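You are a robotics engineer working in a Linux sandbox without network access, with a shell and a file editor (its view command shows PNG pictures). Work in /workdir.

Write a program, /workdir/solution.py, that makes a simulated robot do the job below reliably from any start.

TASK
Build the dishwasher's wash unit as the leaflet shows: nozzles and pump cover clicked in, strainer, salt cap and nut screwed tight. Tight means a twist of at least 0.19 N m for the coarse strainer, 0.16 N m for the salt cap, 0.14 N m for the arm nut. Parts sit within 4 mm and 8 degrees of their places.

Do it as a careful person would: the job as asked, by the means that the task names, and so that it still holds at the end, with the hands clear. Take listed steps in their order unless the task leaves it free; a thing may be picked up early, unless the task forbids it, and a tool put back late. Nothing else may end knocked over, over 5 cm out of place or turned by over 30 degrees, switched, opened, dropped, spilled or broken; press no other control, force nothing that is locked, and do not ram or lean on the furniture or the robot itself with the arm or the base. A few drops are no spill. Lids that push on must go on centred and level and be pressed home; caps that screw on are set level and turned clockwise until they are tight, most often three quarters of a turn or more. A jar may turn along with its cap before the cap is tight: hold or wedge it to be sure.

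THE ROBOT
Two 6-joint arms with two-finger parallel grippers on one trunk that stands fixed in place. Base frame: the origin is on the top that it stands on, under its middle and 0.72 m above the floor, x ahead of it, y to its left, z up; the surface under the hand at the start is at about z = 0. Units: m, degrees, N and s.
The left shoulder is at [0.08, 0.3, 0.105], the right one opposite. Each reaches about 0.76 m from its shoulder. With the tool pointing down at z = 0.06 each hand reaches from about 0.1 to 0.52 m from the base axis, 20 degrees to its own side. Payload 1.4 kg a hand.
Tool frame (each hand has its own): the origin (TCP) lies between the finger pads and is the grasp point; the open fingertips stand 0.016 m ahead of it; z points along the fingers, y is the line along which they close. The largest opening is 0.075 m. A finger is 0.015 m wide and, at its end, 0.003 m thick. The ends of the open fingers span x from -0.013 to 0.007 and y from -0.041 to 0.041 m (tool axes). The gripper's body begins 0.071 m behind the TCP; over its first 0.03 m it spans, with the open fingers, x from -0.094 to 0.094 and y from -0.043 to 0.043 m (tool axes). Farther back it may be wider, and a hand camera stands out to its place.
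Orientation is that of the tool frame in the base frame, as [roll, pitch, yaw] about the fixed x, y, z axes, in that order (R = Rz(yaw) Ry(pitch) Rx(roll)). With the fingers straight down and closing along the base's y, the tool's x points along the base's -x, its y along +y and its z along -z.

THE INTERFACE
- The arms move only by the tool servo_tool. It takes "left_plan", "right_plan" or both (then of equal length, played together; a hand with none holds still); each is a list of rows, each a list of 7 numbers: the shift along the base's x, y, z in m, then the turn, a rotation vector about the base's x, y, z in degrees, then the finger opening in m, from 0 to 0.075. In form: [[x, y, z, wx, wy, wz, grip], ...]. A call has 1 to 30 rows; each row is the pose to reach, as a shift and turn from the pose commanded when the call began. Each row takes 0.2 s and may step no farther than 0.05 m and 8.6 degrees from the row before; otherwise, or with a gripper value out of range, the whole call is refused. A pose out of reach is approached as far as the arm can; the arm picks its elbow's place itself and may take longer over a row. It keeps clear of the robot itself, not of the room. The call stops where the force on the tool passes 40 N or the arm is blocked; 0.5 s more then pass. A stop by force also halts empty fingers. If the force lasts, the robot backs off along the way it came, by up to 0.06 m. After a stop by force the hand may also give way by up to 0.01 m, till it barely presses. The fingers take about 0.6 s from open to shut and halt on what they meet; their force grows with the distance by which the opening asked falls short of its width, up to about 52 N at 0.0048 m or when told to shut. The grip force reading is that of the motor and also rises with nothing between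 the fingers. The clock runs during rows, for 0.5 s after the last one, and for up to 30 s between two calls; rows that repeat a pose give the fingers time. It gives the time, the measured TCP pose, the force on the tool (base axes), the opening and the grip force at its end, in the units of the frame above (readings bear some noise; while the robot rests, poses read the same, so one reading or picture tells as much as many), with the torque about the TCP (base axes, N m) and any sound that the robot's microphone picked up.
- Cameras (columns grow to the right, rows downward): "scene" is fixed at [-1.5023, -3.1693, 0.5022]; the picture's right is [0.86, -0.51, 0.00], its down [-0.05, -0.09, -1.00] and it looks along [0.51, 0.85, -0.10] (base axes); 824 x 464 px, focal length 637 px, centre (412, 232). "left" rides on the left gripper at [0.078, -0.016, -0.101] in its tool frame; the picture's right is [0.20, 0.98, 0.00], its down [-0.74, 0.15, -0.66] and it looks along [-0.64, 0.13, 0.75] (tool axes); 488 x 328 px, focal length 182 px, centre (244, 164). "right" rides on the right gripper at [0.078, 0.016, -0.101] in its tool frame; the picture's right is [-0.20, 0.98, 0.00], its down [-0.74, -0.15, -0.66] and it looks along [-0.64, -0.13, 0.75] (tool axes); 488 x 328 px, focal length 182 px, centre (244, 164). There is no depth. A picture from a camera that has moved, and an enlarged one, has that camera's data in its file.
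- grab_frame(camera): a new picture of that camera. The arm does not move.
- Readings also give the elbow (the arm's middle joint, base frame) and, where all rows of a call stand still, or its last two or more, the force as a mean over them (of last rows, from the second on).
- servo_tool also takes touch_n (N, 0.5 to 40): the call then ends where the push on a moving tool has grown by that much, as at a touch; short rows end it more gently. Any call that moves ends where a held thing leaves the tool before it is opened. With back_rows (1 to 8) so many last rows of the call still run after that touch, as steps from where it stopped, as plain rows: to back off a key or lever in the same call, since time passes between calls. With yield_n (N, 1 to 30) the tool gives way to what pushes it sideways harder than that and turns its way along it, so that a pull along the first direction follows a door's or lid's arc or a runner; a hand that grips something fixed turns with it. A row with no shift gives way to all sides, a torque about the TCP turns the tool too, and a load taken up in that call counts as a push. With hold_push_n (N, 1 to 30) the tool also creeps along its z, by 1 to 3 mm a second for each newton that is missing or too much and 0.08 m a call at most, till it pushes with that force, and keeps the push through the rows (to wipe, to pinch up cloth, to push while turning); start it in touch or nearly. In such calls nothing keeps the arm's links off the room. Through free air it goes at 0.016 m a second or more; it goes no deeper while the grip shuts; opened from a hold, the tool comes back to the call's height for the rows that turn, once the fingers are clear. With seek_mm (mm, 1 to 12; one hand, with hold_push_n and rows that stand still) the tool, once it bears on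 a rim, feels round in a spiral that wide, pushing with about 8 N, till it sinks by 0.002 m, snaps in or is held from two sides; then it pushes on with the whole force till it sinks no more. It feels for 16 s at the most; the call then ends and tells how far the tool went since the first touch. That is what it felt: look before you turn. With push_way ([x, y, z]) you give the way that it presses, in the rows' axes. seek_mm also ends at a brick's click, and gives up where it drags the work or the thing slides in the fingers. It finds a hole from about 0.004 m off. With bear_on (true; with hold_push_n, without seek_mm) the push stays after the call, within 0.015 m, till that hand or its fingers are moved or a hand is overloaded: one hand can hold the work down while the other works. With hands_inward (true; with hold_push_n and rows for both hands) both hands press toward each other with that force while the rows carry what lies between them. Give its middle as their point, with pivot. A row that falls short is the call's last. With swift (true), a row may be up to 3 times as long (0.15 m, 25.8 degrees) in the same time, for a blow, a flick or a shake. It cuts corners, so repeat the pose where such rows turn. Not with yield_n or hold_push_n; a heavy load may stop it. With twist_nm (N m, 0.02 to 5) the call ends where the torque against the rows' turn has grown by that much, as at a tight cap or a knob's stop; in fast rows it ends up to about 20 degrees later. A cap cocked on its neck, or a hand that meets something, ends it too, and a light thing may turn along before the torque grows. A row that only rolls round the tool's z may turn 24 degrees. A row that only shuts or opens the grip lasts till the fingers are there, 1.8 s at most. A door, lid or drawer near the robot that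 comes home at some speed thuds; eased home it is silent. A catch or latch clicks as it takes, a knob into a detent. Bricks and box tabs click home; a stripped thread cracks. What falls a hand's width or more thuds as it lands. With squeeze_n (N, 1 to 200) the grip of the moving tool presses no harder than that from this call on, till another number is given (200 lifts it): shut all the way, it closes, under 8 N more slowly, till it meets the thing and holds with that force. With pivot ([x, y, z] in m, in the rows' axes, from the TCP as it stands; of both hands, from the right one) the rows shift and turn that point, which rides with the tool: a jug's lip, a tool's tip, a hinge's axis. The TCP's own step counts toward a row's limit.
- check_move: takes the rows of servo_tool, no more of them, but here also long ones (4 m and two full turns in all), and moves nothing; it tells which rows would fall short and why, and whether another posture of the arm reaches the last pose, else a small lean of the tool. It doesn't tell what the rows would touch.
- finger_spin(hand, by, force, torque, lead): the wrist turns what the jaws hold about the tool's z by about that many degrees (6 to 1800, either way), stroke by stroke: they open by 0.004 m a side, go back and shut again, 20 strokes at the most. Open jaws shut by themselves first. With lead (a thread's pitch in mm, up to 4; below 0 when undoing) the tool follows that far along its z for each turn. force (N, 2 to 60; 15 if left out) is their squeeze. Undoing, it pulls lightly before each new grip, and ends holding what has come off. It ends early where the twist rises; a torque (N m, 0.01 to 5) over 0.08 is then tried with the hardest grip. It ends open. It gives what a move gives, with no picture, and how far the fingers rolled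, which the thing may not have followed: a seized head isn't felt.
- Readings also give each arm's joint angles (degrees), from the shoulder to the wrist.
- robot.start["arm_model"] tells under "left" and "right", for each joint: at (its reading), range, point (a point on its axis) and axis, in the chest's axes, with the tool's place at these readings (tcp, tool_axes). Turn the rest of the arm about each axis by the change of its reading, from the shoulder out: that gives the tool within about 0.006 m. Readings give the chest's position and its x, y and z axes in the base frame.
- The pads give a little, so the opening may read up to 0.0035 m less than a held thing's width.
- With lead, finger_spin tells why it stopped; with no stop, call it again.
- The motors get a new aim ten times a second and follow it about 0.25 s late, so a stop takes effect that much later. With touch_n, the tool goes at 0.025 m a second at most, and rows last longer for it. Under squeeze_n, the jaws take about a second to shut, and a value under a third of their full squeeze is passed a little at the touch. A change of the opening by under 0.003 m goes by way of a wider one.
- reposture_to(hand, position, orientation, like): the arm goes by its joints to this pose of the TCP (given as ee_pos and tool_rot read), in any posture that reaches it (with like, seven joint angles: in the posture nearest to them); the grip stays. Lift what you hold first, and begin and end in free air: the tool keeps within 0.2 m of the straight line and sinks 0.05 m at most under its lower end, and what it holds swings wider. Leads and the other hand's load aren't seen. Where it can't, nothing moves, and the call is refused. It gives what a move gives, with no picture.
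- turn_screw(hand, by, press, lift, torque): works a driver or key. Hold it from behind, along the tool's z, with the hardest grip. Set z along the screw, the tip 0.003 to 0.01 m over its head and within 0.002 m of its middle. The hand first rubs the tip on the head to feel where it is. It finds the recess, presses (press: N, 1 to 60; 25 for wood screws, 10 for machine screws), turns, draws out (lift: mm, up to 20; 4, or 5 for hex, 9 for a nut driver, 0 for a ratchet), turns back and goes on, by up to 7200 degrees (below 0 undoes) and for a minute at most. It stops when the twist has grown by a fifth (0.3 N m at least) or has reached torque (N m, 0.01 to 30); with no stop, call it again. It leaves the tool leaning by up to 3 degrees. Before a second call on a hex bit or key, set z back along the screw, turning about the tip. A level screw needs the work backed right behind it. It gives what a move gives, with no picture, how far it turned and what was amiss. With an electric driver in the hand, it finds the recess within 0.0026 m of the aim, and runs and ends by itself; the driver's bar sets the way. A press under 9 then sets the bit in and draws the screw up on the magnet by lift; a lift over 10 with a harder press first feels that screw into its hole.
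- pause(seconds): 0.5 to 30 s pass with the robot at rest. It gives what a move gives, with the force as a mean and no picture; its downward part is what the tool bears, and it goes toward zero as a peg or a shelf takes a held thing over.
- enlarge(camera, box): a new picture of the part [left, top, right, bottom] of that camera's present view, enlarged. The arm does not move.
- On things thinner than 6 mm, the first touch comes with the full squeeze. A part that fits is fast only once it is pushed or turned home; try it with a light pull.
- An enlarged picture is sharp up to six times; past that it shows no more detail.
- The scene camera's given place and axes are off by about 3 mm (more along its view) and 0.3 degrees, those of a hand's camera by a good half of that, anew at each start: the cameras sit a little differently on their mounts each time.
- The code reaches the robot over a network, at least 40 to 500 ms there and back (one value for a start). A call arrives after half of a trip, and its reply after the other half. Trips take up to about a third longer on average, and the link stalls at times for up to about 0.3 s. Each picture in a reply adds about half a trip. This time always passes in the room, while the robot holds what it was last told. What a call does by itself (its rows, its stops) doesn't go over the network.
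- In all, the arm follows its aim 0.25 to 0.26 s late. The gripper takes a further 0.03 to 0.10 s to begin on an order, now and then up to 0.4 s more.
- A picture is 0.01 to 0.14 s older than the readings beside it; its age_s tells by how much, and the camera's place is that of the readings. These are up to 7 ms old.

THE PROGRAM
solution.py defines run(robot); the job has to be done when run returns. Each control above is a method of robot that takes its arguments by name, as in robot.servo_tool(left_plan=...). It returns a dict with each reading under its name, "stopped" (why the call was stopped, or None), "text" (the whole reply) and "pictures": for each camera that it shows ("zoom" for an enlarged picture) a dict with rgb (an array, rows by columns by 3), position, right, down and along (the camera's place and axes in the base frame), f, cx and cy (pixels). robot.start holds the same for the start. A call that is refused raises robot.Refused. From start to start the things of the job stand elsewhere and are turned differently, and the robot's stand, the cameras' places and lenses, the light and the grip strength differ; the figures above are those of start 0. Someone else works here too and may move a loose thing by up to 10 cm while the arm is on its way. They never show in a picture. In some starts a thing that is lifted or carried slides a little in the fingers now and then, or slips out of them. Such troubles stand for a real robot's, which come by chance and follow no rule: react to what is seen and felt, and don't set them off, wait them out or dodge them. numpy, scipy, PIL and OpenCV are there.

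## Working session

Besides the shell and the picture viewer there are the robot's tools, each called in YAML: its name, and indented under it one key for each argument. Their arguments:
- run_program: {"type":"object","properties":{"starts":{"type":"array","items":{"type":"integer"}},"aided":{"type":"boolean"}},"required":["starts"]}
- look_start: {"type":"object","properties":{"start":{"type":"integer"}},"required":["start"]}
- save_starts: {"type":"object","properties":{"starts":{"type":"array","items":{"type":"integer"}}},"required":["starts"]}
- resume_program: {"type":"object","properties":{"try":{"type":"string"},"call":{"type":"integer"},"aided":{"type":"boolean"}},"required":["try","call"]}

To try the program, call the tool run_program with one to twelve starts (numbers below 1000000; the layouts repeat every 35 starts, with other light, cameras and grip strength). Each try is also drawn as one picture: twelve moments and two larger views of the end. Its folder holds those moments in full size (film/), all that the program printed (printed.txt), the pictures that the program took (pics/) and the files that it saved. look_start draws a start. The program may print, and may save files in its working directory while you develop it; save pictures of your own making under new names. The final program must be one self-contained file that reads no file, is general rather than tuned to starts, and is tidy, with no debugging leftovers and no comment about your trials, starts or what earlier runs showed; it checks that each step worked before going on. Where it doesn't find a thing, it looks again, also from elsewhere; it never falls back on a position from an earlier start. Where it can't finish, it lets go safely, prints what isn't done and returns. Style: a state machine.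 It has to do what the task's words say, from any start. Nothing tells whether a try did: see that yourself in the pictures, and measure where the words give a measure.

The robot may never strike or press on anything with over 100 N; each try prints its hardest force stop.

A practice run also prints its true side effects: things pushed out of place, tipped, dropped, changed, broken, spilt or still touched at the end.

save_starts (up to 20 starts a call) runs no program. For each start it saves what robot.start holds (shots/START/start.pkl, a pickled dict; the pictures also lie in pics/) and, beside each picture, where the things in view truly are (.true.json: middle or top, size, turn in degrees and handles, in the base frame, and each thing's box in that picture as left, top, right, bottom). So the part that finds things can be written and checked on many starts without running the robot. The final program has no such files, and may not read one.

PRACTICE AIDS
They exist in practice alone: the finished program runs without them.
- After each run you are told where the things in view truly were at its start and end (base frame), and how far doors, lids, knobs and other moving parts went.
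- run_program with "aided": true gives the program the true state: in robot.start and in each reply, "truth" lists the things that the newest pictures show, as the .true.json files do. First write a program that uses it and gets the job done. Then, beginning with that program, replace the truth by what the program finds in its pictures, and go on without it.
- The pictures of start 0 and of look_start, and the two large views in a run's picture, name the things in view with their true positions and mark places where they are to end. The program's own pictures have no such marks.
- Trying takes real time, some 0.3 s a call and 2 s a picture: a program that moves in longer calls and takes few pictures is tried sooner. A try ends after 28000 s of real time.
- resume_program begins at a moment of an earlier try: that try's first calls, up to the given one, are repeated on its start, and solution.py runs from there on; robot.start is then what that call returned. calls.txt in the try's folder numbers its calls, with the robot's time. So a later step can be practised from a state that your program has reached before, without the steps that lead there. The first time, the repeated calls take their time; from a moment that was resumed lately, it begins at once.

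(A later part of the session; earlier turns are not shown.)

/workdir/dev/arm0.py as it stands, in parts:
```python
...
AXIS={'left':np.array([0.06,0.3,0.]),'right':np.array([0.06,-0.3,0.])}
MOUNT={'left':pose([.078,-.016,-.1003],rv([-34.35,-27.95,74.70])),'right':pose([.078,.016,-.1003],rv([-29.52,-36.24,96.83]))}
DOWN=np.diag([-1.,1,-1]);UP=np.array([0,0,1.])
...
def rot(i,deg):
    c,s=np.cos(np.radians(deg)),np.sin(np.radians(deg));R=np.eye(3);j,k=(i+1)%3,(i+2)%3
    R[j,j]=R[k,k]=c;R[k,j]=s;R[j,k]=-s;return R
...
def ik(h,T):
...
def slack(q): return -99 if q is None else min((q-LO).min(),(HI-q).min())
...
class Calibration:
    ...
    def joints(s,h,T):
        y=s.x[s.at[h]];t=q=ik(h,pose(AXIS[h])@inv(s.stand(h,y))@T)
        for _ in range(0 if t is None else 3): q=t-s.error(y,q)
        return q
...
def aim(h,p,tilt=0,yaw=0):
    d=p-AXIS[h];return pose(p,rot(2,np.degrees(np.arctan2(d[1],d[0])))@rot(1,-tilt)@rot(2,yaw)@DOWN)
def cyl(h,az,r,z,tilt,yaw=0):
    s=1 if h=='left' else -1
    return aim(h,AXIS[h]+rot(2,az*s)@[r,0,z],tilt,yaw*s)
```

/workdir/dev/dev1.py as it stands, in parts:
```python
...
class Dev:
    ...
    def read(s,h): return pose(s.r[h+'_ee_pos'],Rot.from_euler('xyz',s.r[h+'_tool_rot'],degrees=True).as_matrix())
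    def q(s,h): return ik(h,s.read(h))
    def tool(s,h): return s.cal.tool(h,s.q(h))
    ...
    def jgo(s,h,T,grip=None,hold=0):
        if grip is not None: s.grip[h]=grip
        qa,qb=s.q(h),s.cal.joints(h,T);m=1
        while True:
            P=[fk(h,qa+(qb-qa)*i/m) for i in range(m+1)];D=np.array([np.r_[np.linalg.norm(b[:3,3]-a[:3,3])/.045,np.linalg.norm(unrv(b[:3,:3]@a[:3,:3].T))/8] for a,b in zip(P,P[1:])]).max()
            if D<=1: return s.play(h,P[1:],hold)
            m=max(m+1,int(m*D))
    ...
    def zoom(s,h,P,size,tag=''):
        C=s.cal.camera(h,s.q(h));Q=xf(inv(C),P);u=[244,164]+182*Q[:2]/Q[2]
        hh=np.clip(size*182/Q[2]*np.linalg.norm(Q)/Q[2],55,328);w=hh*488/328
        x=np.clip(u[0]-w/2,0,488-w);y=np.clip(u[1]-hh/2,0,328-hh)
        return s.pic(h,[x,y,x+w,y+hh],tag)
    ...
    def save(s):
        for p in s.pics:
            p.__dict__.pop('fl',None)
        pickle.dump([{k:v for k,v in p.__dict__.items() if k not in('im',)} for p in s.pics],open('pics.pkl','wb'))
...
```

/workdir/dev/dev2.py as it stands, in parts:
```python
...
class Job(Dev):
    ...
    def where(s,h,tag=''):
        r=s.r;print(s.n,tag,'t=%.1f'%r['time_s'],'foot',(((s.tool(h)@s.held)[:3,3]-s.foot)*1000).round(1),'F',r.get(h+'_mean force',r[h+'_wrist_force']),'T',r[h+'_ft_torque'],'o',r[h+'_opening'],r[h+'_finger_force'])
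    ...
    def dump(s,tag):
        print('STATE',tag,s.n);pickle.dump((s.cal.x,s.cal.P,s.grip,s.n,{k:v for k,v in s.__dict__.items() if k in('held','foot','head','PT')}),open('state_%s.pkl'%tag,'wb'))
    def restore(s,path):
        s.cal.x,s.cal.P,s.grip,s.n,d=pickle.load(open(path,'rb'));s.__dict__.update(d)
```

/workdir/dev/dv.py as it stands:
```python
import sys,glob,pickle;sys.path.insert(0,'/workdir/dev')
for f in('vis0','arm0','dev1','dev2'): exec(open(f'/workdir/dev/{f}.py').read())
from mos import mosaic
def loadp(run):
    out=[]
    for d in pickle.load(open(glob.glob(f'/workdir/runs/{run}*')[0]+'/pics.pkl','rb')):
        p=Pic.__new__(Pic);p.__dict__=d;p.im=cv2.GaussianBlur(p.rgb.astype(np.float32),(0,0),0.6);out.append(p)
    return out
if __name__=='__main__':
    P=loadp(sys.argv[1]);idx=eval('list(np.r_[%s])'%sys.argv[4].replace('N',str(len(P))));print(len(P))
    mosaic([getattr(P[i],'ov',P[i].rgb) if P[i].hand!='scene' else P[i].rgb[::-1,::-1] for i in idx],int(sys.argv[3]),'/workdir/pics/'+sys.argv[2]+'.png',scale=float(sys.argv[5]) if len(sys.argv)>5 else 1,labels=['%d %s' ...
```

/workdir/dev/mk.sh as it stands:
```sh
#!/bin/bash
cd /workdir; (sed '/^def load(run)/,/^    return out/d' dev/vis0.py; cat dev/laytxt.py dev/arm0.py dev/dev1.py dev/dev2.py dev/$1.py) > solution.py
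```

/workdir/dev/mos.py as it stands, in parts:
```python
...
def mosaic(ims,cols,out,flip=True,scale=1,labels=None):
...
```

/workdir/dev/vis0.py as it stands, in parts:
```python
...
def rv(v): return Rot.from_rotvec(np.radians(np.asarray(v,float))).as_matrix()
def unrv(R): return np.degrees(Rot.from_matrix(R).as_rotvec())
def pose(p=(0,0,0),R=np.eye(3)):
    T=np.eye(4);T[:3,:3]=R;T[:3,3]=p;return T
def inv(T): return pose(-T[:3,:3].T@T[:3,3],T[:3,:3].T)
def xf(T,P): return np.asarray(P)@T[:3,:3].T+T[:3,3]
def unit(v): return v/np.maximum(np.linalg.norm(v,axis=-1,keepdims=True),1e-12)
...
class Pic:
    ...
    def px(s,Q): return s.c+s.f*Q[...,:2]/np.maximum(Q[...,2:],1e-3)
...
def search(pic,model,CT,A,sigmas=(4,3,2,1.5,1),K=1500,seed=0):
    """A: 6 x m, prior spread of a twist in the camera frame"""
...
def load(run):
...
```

View /workdir/pics/a.png

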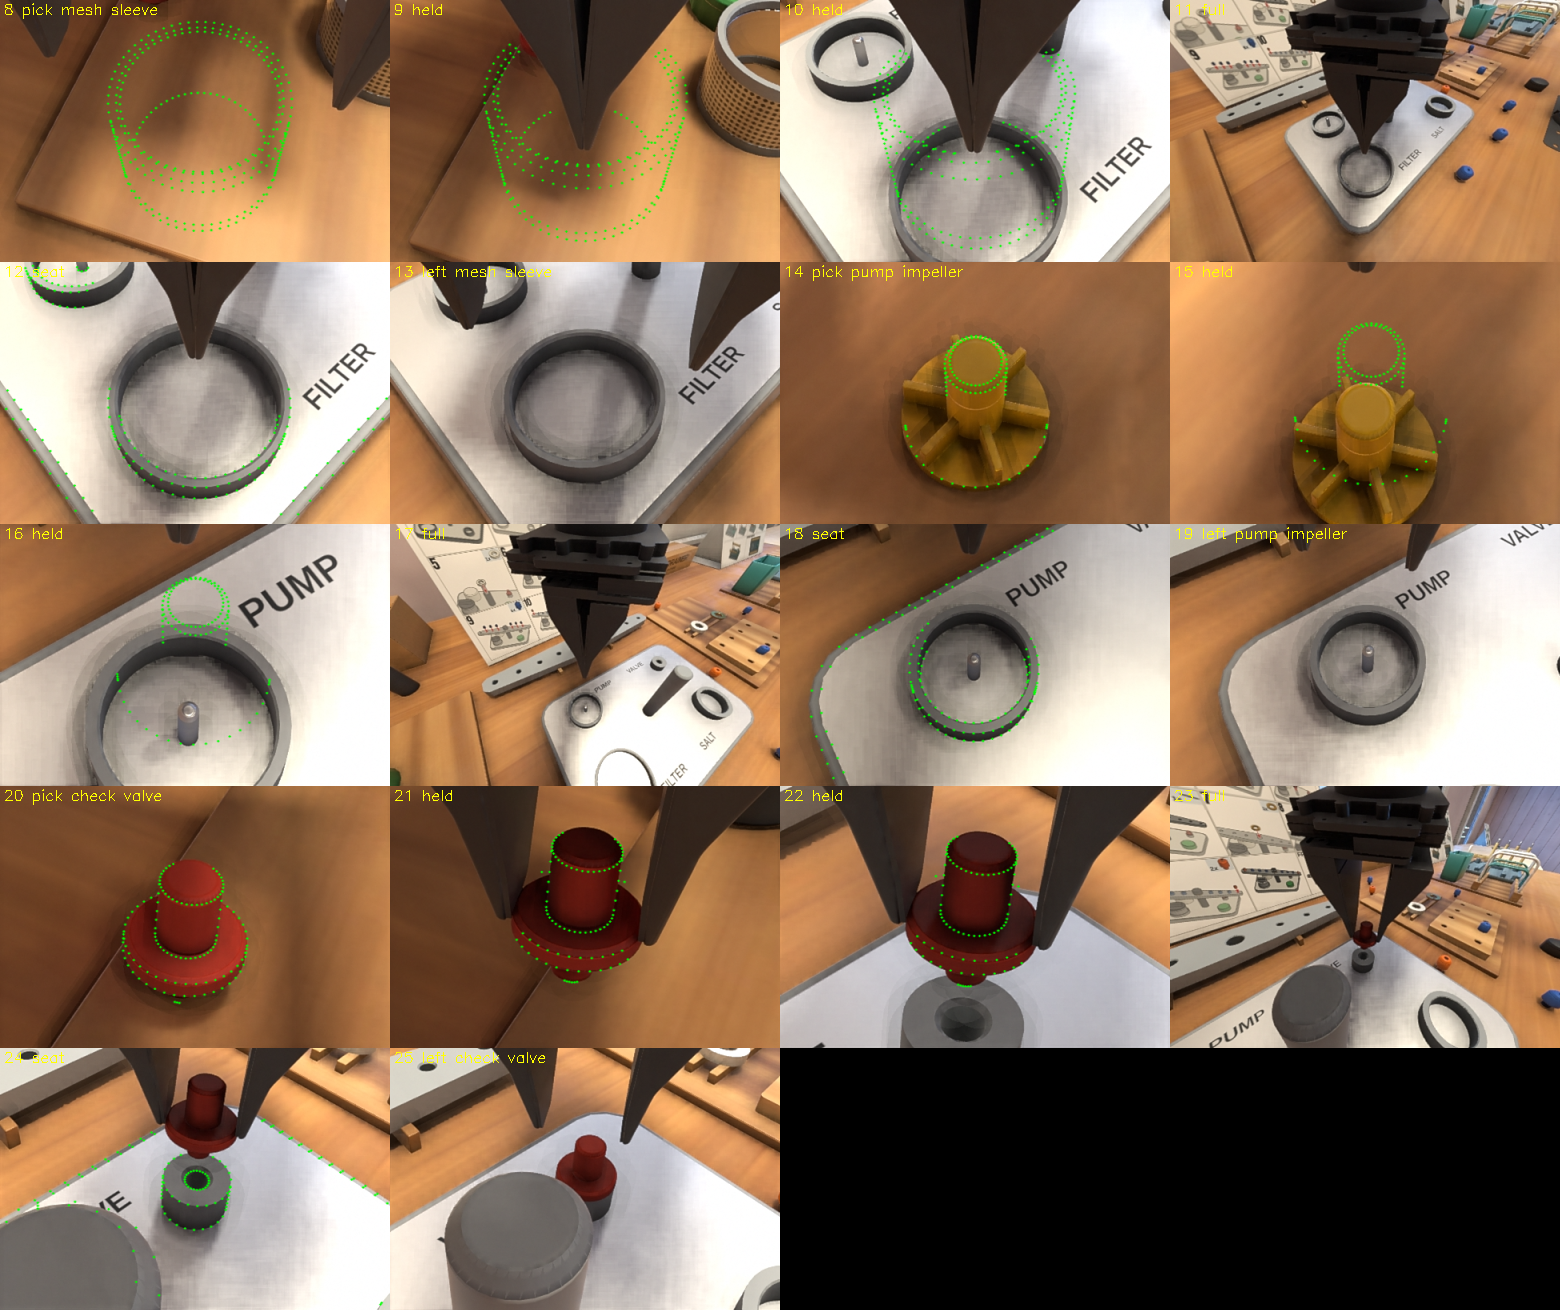

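```bash
cd /workdir
cat > dev/e8.py <<'E'
def run(robot):
  d=Job(robot);d.restore('/workdir/runs/015_start11/state_cal.pkl')
  try:
    for head in(0,90,-25):
        T=pose([.27,-.17,.165],rot(2,head)@DOWN);d.jgo('right',T,hold=1,grip=.075 if head else .03)
        if head==0:
            C=pose([.27,.17,.29],np.c_[[1,0,0],[0,0,1],[0,-1,0]]@rot(0,-25))
            best=None
            for tilt in range(0,80,5):
                for yaw in range(-60,60,10):
                    A=aim('left',np.array([.24,.1,.25]),tilt,0);A[:3,:3]=rot(2,yaw)@A[:3,:3]
                    if slack(d.cal.joints('left',A))<3: continue
                    Q=xf(inv(A@MOUNT['left']),[.27,-.17,.26]);u=182*Q[:2]/Q[2]+[244,164];e=np.linalg.norm(u-[244,75])
                    if best is None or e<best[0]: best=e,A
            print(best);d.jgo('left',best[1],hold=1)
        for z in(.21,.3):
            p=d.zoom('left',np.array([.27,-.17,z]),.2);p.other=d.tool('right')
        p=d.zoom('scene',0,0) if 0 else None
    d.jgo('left',cyl('left',0,.25,.25,22));d.jgo('right',cyl('right',0,.25,.22,15))
    h='right';ref=d.read(h);out=[]
    for az,z,tilt in((0,.03,0),(0,.03,-15),(0,.03,-30),(0,.03,15),(70,.03,0),(-70,.03,0),(0,.07,0),(95,.03,0)):
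        for yaw in(0,30,60,90,115,-60,-90):
            rs=np.arange(.26,.05,-.01);P=[cyl(h,az,r,z,0,yaw) for r in rs]
            P=[pose(T[:3,3],rv(np.cross(unit((T[:3,3]-AXIS[h])*[1,1,0]),UP)*tilt)@T[:3,:3]) for T in P]
            r=robot.check_move(right_plan=[[*map(float,T[:3,3]-ref[:3,3]),*map(float,unrv(T[:3,:3]@ref[:3,:3].T)),.04] for T in P])
            out.append((az,z,tilt,yaw,P,r['text']))
    print(out[0][-1]);print(r.keys());pickle.dump(out,open('cm.pkl','wb'))
  finally: d.save()
E
dev/mk.sh e8
```

```text
(no output)
```

resume_program:
  try: "015_start11"
  call: 20
  aided: true

```text
start 11: the program ran to its end; ended at 76 s after 68 calls; force stops 0; side effects: none; picture: runs/016_start11/film.png
truly, at the start (base frame, m): sump plate middle [0.28, -0.041, 0.062], turned -91.0 degrees; check valve middle [0.311, 0.364, 0.023], turned 161.0 degrees; mesh sleeve middle [0.242, 0.323, 0.028], turned 152.0 degrees; arm pillar middle [0.532, 0.266, 0.031], turned 56.0 degrees; bearing ring middle [0.35, -0.29, 0.02], turned -90.0 degrees; wash arm middle [0.445, -0.03, 0.019], turned -90.0 degrees; thrust washer middle [0.35, -0.38, 0.018], turned -90.0 degrees; pump cover middle [0.125, 0.079, 0.017], turned 41.0 degrees; coarse strainer middle [0.433, 0.364, 0.038], turned -177.0 degrees; salt cap middle [0.381, 0.281, 0.019], turned 147.0 degrees; arm nut middle [0.138, -0.386, 0.011], turned 88.0 degrees; drive nozzle middle [0.467, -0.295, 0.011], turned 9.0 degrees; spray nozzle middle [0.321, -0.481, 0.011], turned -30.0 degrees; spray nozzle middle [0.516, -0.341, 0.011], turned -54.0 degrees; sump board middle [0.339, 0.276, 0.012], turned -88.0 degrees; nozzle board middle [0.33, -0.335, 0.01], turned -90.0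 degrees
truly, at the end (base frame, m): sump plate middle [0.28, -0.041, 0.062], turned -91.0 degrees; check valve middle [0.311, 0.364, 0.023], turned 161.0 degrees; mesh sleeve middle [0.242, 0.323, 0.028], turned 152.0 degrees; arm pillar middle [0.532, 0.266, 0.031], turned 56.0 degrees; bearing ring middle [0.35, -0.29, 0.02], turned -90.0 degrees; wash arm middle [0.445, -0.03, 0.019], turned -90.0 degrees; thrust washer middle [0.35, -0.38, 0.018], turned -90.0 degrees; pump cover middle [0.125, 0.079, 0.017], turned 41.0 degrees; coarse strainer middle [0.433, 0.364, 0.038], turned -177.0 degrees; salt cap middle [0.381, 0.281, 0.019], turned 147.0 degrees; arm nut middle [0.138, -0.386, 0.011], turned 88.0 degrees; drive nozzle middle [0.467, -0.295, 0.011], turned 9.0 degrees; spray nozzle middle [0.321, -0.481, 0.011], turned -30.0 degrees; spray nozzle middle [0.516, -0.341, 0.011], turned -54.0 degrees; nozzle board middle [0.33, -0.335, 0.01], turned -90.0 degrees; sump board middle [0.339, 0.276, 0.012], turned -88.0 degrees
(np.float64(34.1599257240354), array([[-0.009 ,  0.9994,  0.0335,  0.24  ],
       [ 0.2587,  0.0347, -0.9653,  0.1   ],
       [-0.9659,  0.    , -0.2588,  0.25  ],
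       [ 0.    ,  0.    ,  0.    ,  1.    ]]))
right hand would fall short: row 12, 13, 14, 15, 16, 17, 18, 19, 20, 21 (row 12: the arm would meet the robot's body; short by 0.01 m and 0.0 degrees; no clear posture reaches the last pose from here)
dict_keys(['stopped', 'text', 'right hand would fall short', 'truth', 'pictures'])
```

```bash
cd /workdir && cat > dev/t.py <<'E'
from dv import *
import re
P=loadp('016');ims=[]
for g,ax in((0,0),(2,1)):
    X,Z=np.meshgrid(np.arange(-150,150,.4),np.arange(-290,30,.4));im=None
    for p in P[g:g+2]:
        W=np.stack([X,0*X,Z] if ax==0 else [0*X-20,X,Z],-1)
        u=p.px(xf(inv(p.T)@p.other,W/1000)).astype(np.float32);a=cv2.remap((255*(p.rgb/255.)**.6).astype(np.uint8),u[...,0],u[...,1],cv2.INTER_CUBIC)
        ok=(u[...,0]>2)&(u[...,0]<485)&(u[...,1]>2)&(u[...,1]<325);im=a if im is None else np.where(ok[...,None],a,im)
    print(xf(inv(p.other),p.T[:3,3]))
    for x in range(-140,150,20):
        for z in range(-280,30,20): cv2.circle(im,(int((x+150)/.4),int((z+290)/.4)),3 if x%100==0 and z%100==0 else 1,(0,255,0),-1)
    ims.append(im)
mosaic(ims,2,'pics/a.png',flip=False)
for az,z,tilt,yaw,Ps,t in pickle.load(open('runs/016_start11/cm.pkl','rb')):
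    m=re.search(r'row (\d+)',t);k=int(m.group(1)) if m else 0
    T=Ps[k-1];q=ik('right',T)
    print(az,z,tilt,yaw,'r %.2f'%(.27-.01*k),re.search(r': ([^:;]*);',t[t.find('('):]).group(1)[:40] if m else '',q.round(0),((T@MOUNT['right'])[:3,3]-AXIS['right']).round(3))
E
python dev/t.py
```

```text
[ 0.0488  0.3879 -0.0358]
[-0.3865  0.0557 -0.0391]
0 0.03 0 0 r 0.15 the arm would meet the robot's body [  0. -13. 138.  55.   0.   0.] [0.072 0.016 0.13 ]
0 0.03 0 30 r 0.08 the arm would meet the robot's body [-11. -34. 150.  64.   0.  19.] [0.02  0.053 0.13 ]
0 0.03 0 60 r 0.11 the arm would meet the robot's body [-16. -28. 148.  61.   0.  44.] [0.085 0.076 0.13 ]
0 0.03 0 90 r 0.12 the arm would meet the robot's body [-20. -31. 149.  62.   0.  70.] [0.136 0.078 0.13 ]
0 0.03 0 115 r 0.14 the arm would meet the robot's body [-18. -31. 149.  62.   0.  97.] [0.187 0.064 0.13 ]
0 0.03 0 -60 r 0.11 the arm would meet the robot's body [ 16. -28. 148.  61.   0. -44.] [ 0.057 -0.06   0.13 ]
0 0.03 0 -90 r 0.12 the arm would meet the robot's body [ 20. -31. 149.  62.   0. -70.] [ 0.104 -0.078  0.13 ]
0 0.03 -15 0 r 0.12 the arm would meet the robot's body [  0.  -4. 136.  63.   0.   0.] [0.071 0.016 0.147]
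0 0.03 -15 30 r 0.06 the arm would meet the robot's body [ -9. -20. 147.  68.  -2.  21.] [0.028 0.053 0.142]
0 0.03 -15 60 r 0.09 the arm would meet the robot's body [-14. -16. 144.  67.  -4.  47.] [0.092 0.076 0.133]
0 0.03 -15 90 r 0.11 the arm would meet the robot's body [-16. -17. 143.  68.  -4.  74.] [0.151 0.078 0.123]
0 0.03 -15 115 r 0.12 the arm would meet the robot's body [-15. -19. 143.  71.  -4. 100.] [0.192 0.064 0.115]
0 0.03 -15 -60 r 0.10 the arm would meet the robot's body [ 13. -14. 142.  66.   3. -47.] [ 0.075 -0.06   0.141]
0 0.03 -15 -90 r 0.10 the arm would meet the robot's body [ 17. -19. 144.  69.   4. -73.] [ 0.111 -0.078  0.131]
0 0.03 -30 0 r 0.09 the arm would meet the robot's body [  0.   6. 135.  69.   0.   0.] [0.073 0.016 0.156]
0 0.03 -30 30 r 0.06 the arm would meet the robot's body [ -7.  -2. 142.  70.  -4.  24.] [0.059 0.053 0.147]
0 0.03 -30 60 r 0.08 the arm would meet the robot's body [-12.  -1. 139.  72.  -6.  50.] [0.108 0.076 0.129]
0 0.03 -30 90 r 0.09 the arm would meet the robot's body [-14.  -5. 139.  75.  -7.  78.] [0.154 0.078 0.109]
0 0.03 -30 115 r 0.10 the arm would meet the robot's body [-13.  -8. 139.  77.  -7. 103.] [0.191 0.064 0.093]
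0 0.03 -30 -60 r 0.08 the arm would meet the robot's body [ 12.  -1. 139.  72.   6. -50.] [ 0.084 -0.06   0.143]
0 0.03 -30 -90 r 0.09 the arm would meet the robot's body [ 14.  -5. 139.  75.   7. -78.] [ 0.126 -0.078  0.125]
0 0.03 15 0 r 0.18 the arm would meet the robot's body [  0. -22. 144.  44.   0.   0.] [0.079 0.016 0.107]
0 0.03 15 30 r 0.13 the arm would meet the robot's body [-10. -38. 151.  52.   3.  20.] [0.047 0.053 0.111]
0 0.03 15 60 r 0.13 the arm would meet the robot's body [-19. -41. 153.  54.   5.  41.] [0.08  0.076 0.12 ]
0 0.03 15 90 r 0.14 the arm would meet the robot's body [-24. -43. 155.  55.   6.  66.] [0.129 0.078 0.131]
0 0.03 15 115 r 0.15 the arm would meet the robot's body [-24. -46. 157.  56.   6.  92.] [0.17  0.064 0.139]
0 0.03 15 -60 r 0.12 the arm would meet the robot's body [ 21. -44. 154.  56.  -5. -39.] [ 0.043 -0.06   0.113]
0 0.03 15 -90 r 0.13 the arm would meet the robot's body [ 27. -46. 156.  57.  -7. -64.] [ 0.089 -0.078  0.123]
70 0.03 0 0 r 0.15 the arm would meet the robot's body [-70. -13. 138.  55.   0.  -0.] [ 0.04  -0.062  0.13 ]
70 0.03 0 30 r 0.13 the arm would meet the robot's body [-77. -20. 143.  57.   0.  23.] [ 0.074 -0.048  0.13 ]
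70 0.03 0 60 r 0.14 the arm would meet the robot's body [-83. -20. 143.  57.   0.  47.] [ 0.11  -0.082  0.13 ]
70 0.03 0 90 r 0.15 the arm would meet the robot's body [-86. -23. 145.  58.   0.  74.] [ 0.13  -0.129  0.13 ]
70 0.03 0 115 r 0.26 joint 6 at its end (1 is at the shoulder [-79.  -2. 128.  53.   0. 106.] [ 0.165 -0.267  0.13 ]
70 0.03 0 -60 r 0.11 the arm would meet the robot's body [-54. -28. 148.  61.   0. -44.] [-0.036 -0.074  0.13 ]
70 0.03 0 -90 r 0.15 the arm would meet the robot's body [-54. -23. 145.  58.   0. -74.] [-0.027 -0.153  0.13 ]
-70 0.03 0 0 r 0.15 the arm would meet the robot's body [ 70. -13. 138.  55.   0.   0.] [0.01  0.073 0.13 ]
-70 0.03 0 30 r 0.09 the arm would meet the robot's body [ 60. -31. 149.  62.   0.  20.] [-0.039  0.047  0.13 ]
-70 0.03 0 60 r 0.12 the arm would meet the robot's body [ 55. -26. 146.  60.   0.  45.] [-0.039  0.115  0.13 ]
-70 0.03 0 90 r 0.15 the arm would meet the robot's body [ 54. -23. 145.  58.   0.  74.] [-0.017  0.183  0.13 ]
-70 0.03 0 115 r 0.15 the arm would meet the robot's body [ 53. -28. 148.  61.   0.  98.] [0.007 0.207 0.13 ]
-70 0.03 0 -60 r 0.15 the arm would meet the robot's body [ 82. -18. 142.  56.   0. -48.] [0.089 0.071 0.13 ]
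-70 0.03 0 -90 r 0.15 the arm would meet the robot's body [ 86. -23. 145.  58.   0. -74.] [0.119 0.099 0.13 ]
0 0.07 0 0 r 0.13 the arm would meet the robot's body [  0. -21. 134.  67.   0.   0.] [0.052 0.016 0.17 ]
0 0.07 0 30 r 0.08 the arm would meet the robot's body [-11. -35. 141.  74.   0.  19.] [0.02  0.053 0.17 ]
0 0.07 0 60 r 0.11 the arm would meet the robot's body [-16. -30. 139.  71.   0.  44.] [0.085 0.076 0.17 ]
0 0.07 0 90 r 0.12 the arm would meet the robot's body [-20. -33. 140.  73.   0.  70.] [0.136 0.078 0.17 ]
0 0.07 0 115 r 0.13 the arm would meet the robot's body [-20. -36. 141.  74.   0.  95.] [0.177 0.064 0.17 ]
0 0.07 0 -60 r 0.11 the arm would meet the robot's body [ 16. -30. 139.  71.   0. -44.] [ 0.057 -0.06   0.17 ]
0 0.07 0 -90 r 0.11 the arm would meet the robot's body [ 22. -36. 141.  74.   0. -68.] [ 0.094 -0.078  0.17 ]
95 0.03 0 0 r 0.15 the arm would meet the robot's body [-95. -13. 138.  55.   0.  -0.] [ 0.01  -0.073  0.13 ]
95 0.03 0 30 r 0.11 the arm would meet the robot's body [-103.  -25.  146.   59.    0.   22.] [ 0.048 -0.055  0.13 ]
95 0.03 0 60 r 0.14 the arm would meet the robot's body [-108.  -20.  143.   57.    0.   47.] [ 0.065 -0.121  0.13 ]
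95 0.03 0 90 r 0.26 joint 6 at its end (1 is at the shoulder [-105.    2.  124.   53.    0.   80.] [ 0.054 -0.282  0.13 ]
95 0.03 0 115 r 0.26 joint 6 at its end (1 is at the shoulder [-104.   -2.  128.   53.    0.  106.] [ 0.037 -0.312  0.13 ]
95 0.03 0 -60 r 0.15 the arm would meet the robot's body [-83. -18. 142.  56.   0. -48.] [-0.068 -0.092  0.13 ]
95 0.03 0 -90 r 0.15 the arm would meet the robot's body [-79. -23. 145.  58.   0. -74.] [-0.089 -0.127  0.13 ]
```

View /workdir/pics/a.png

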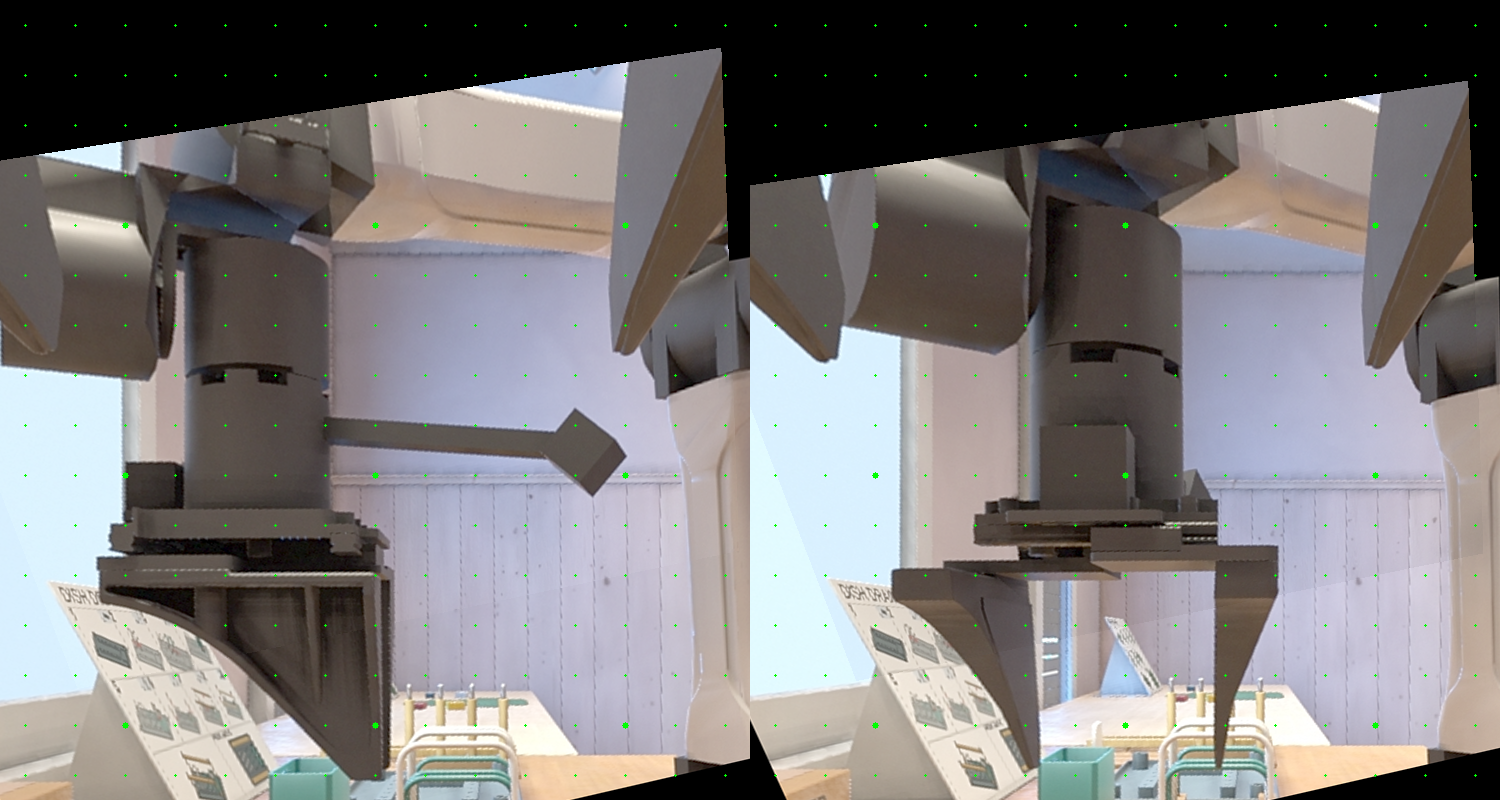

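```bash
cd /workdir
python dev/lay.py > /dev/null
```

```text
(no output)
```

View /workdir/pics/a.png

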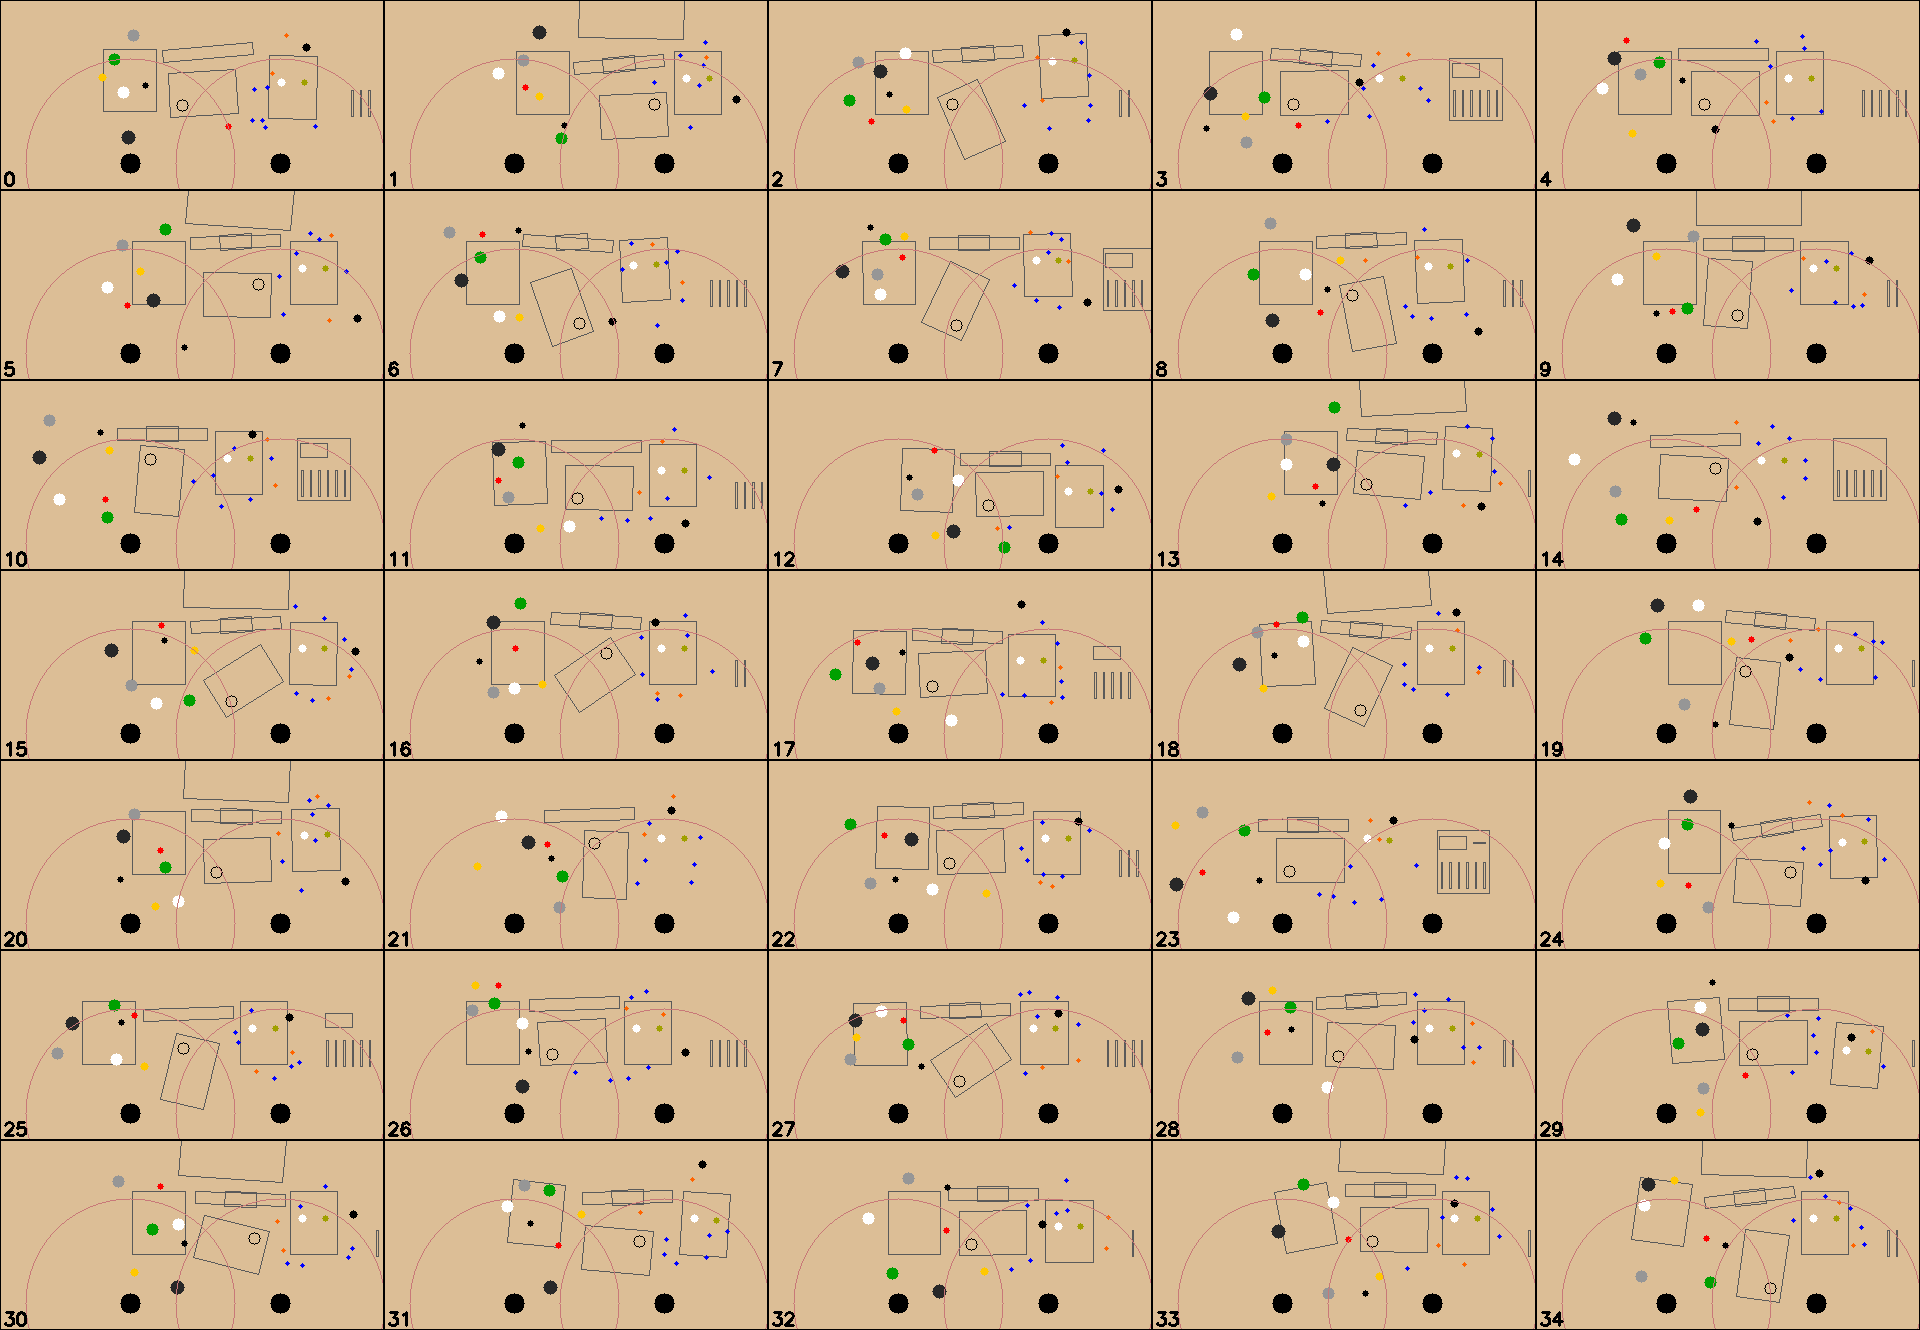

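```bash
cd /workdir; ls; ls dev; wc -l dev/*.py
```

```text
dev
pics
runs
shots
solution.py
start0
G.pkl
arm0.py
bun.py
dev1.py
dev2.py
dv.py
e1.py
e2.py
e3.py
e4.py
e5.py
e6.py
e7.py
e8.py
f1.py
geo.py
k1.py
k2.py
kin.py
lay.py
layouts.pkl
laytxt.py
lib0.py
mk.sh
mos.py
p1.py
p2.py
p3.py
p4.py
p5.py
pl.pkl
pl2.pkl
t.py
tab.py
tab2.py
vis0.py
    71 dev/arm0.py
    25 dev/bun.py
    94 dev/dev1.py
   134 dev/dev2.py
    11 dev/dv.py
    31 dev/e1.py
    36 dev/e2.py
    14 dev/e3.py
    24 dev/e4.py
    21 dev/e5.py
    28 dev/e6.py
     9 dev/e7.py
    28 dev/e8.py
    42 dev/f1.py
    15 dev/geo.py
    23 dev/k1.py
    23 dev/k2.py
    45 dev/kin.py
    41 dev/lay.py
     1 dev/laytxt.py
   102 dev/lib0.py
    19 dev/mos.py
    24 dev/p1.py
    38 dev/p2.py
    13 dev/p3.py
    17 dev/p4.py
    28 dev/p5.py
    18 dev/t.py
     9 dev/tab.py
    10 dev/tab2.py
   169 dev/vis0.py
  1163 total
```

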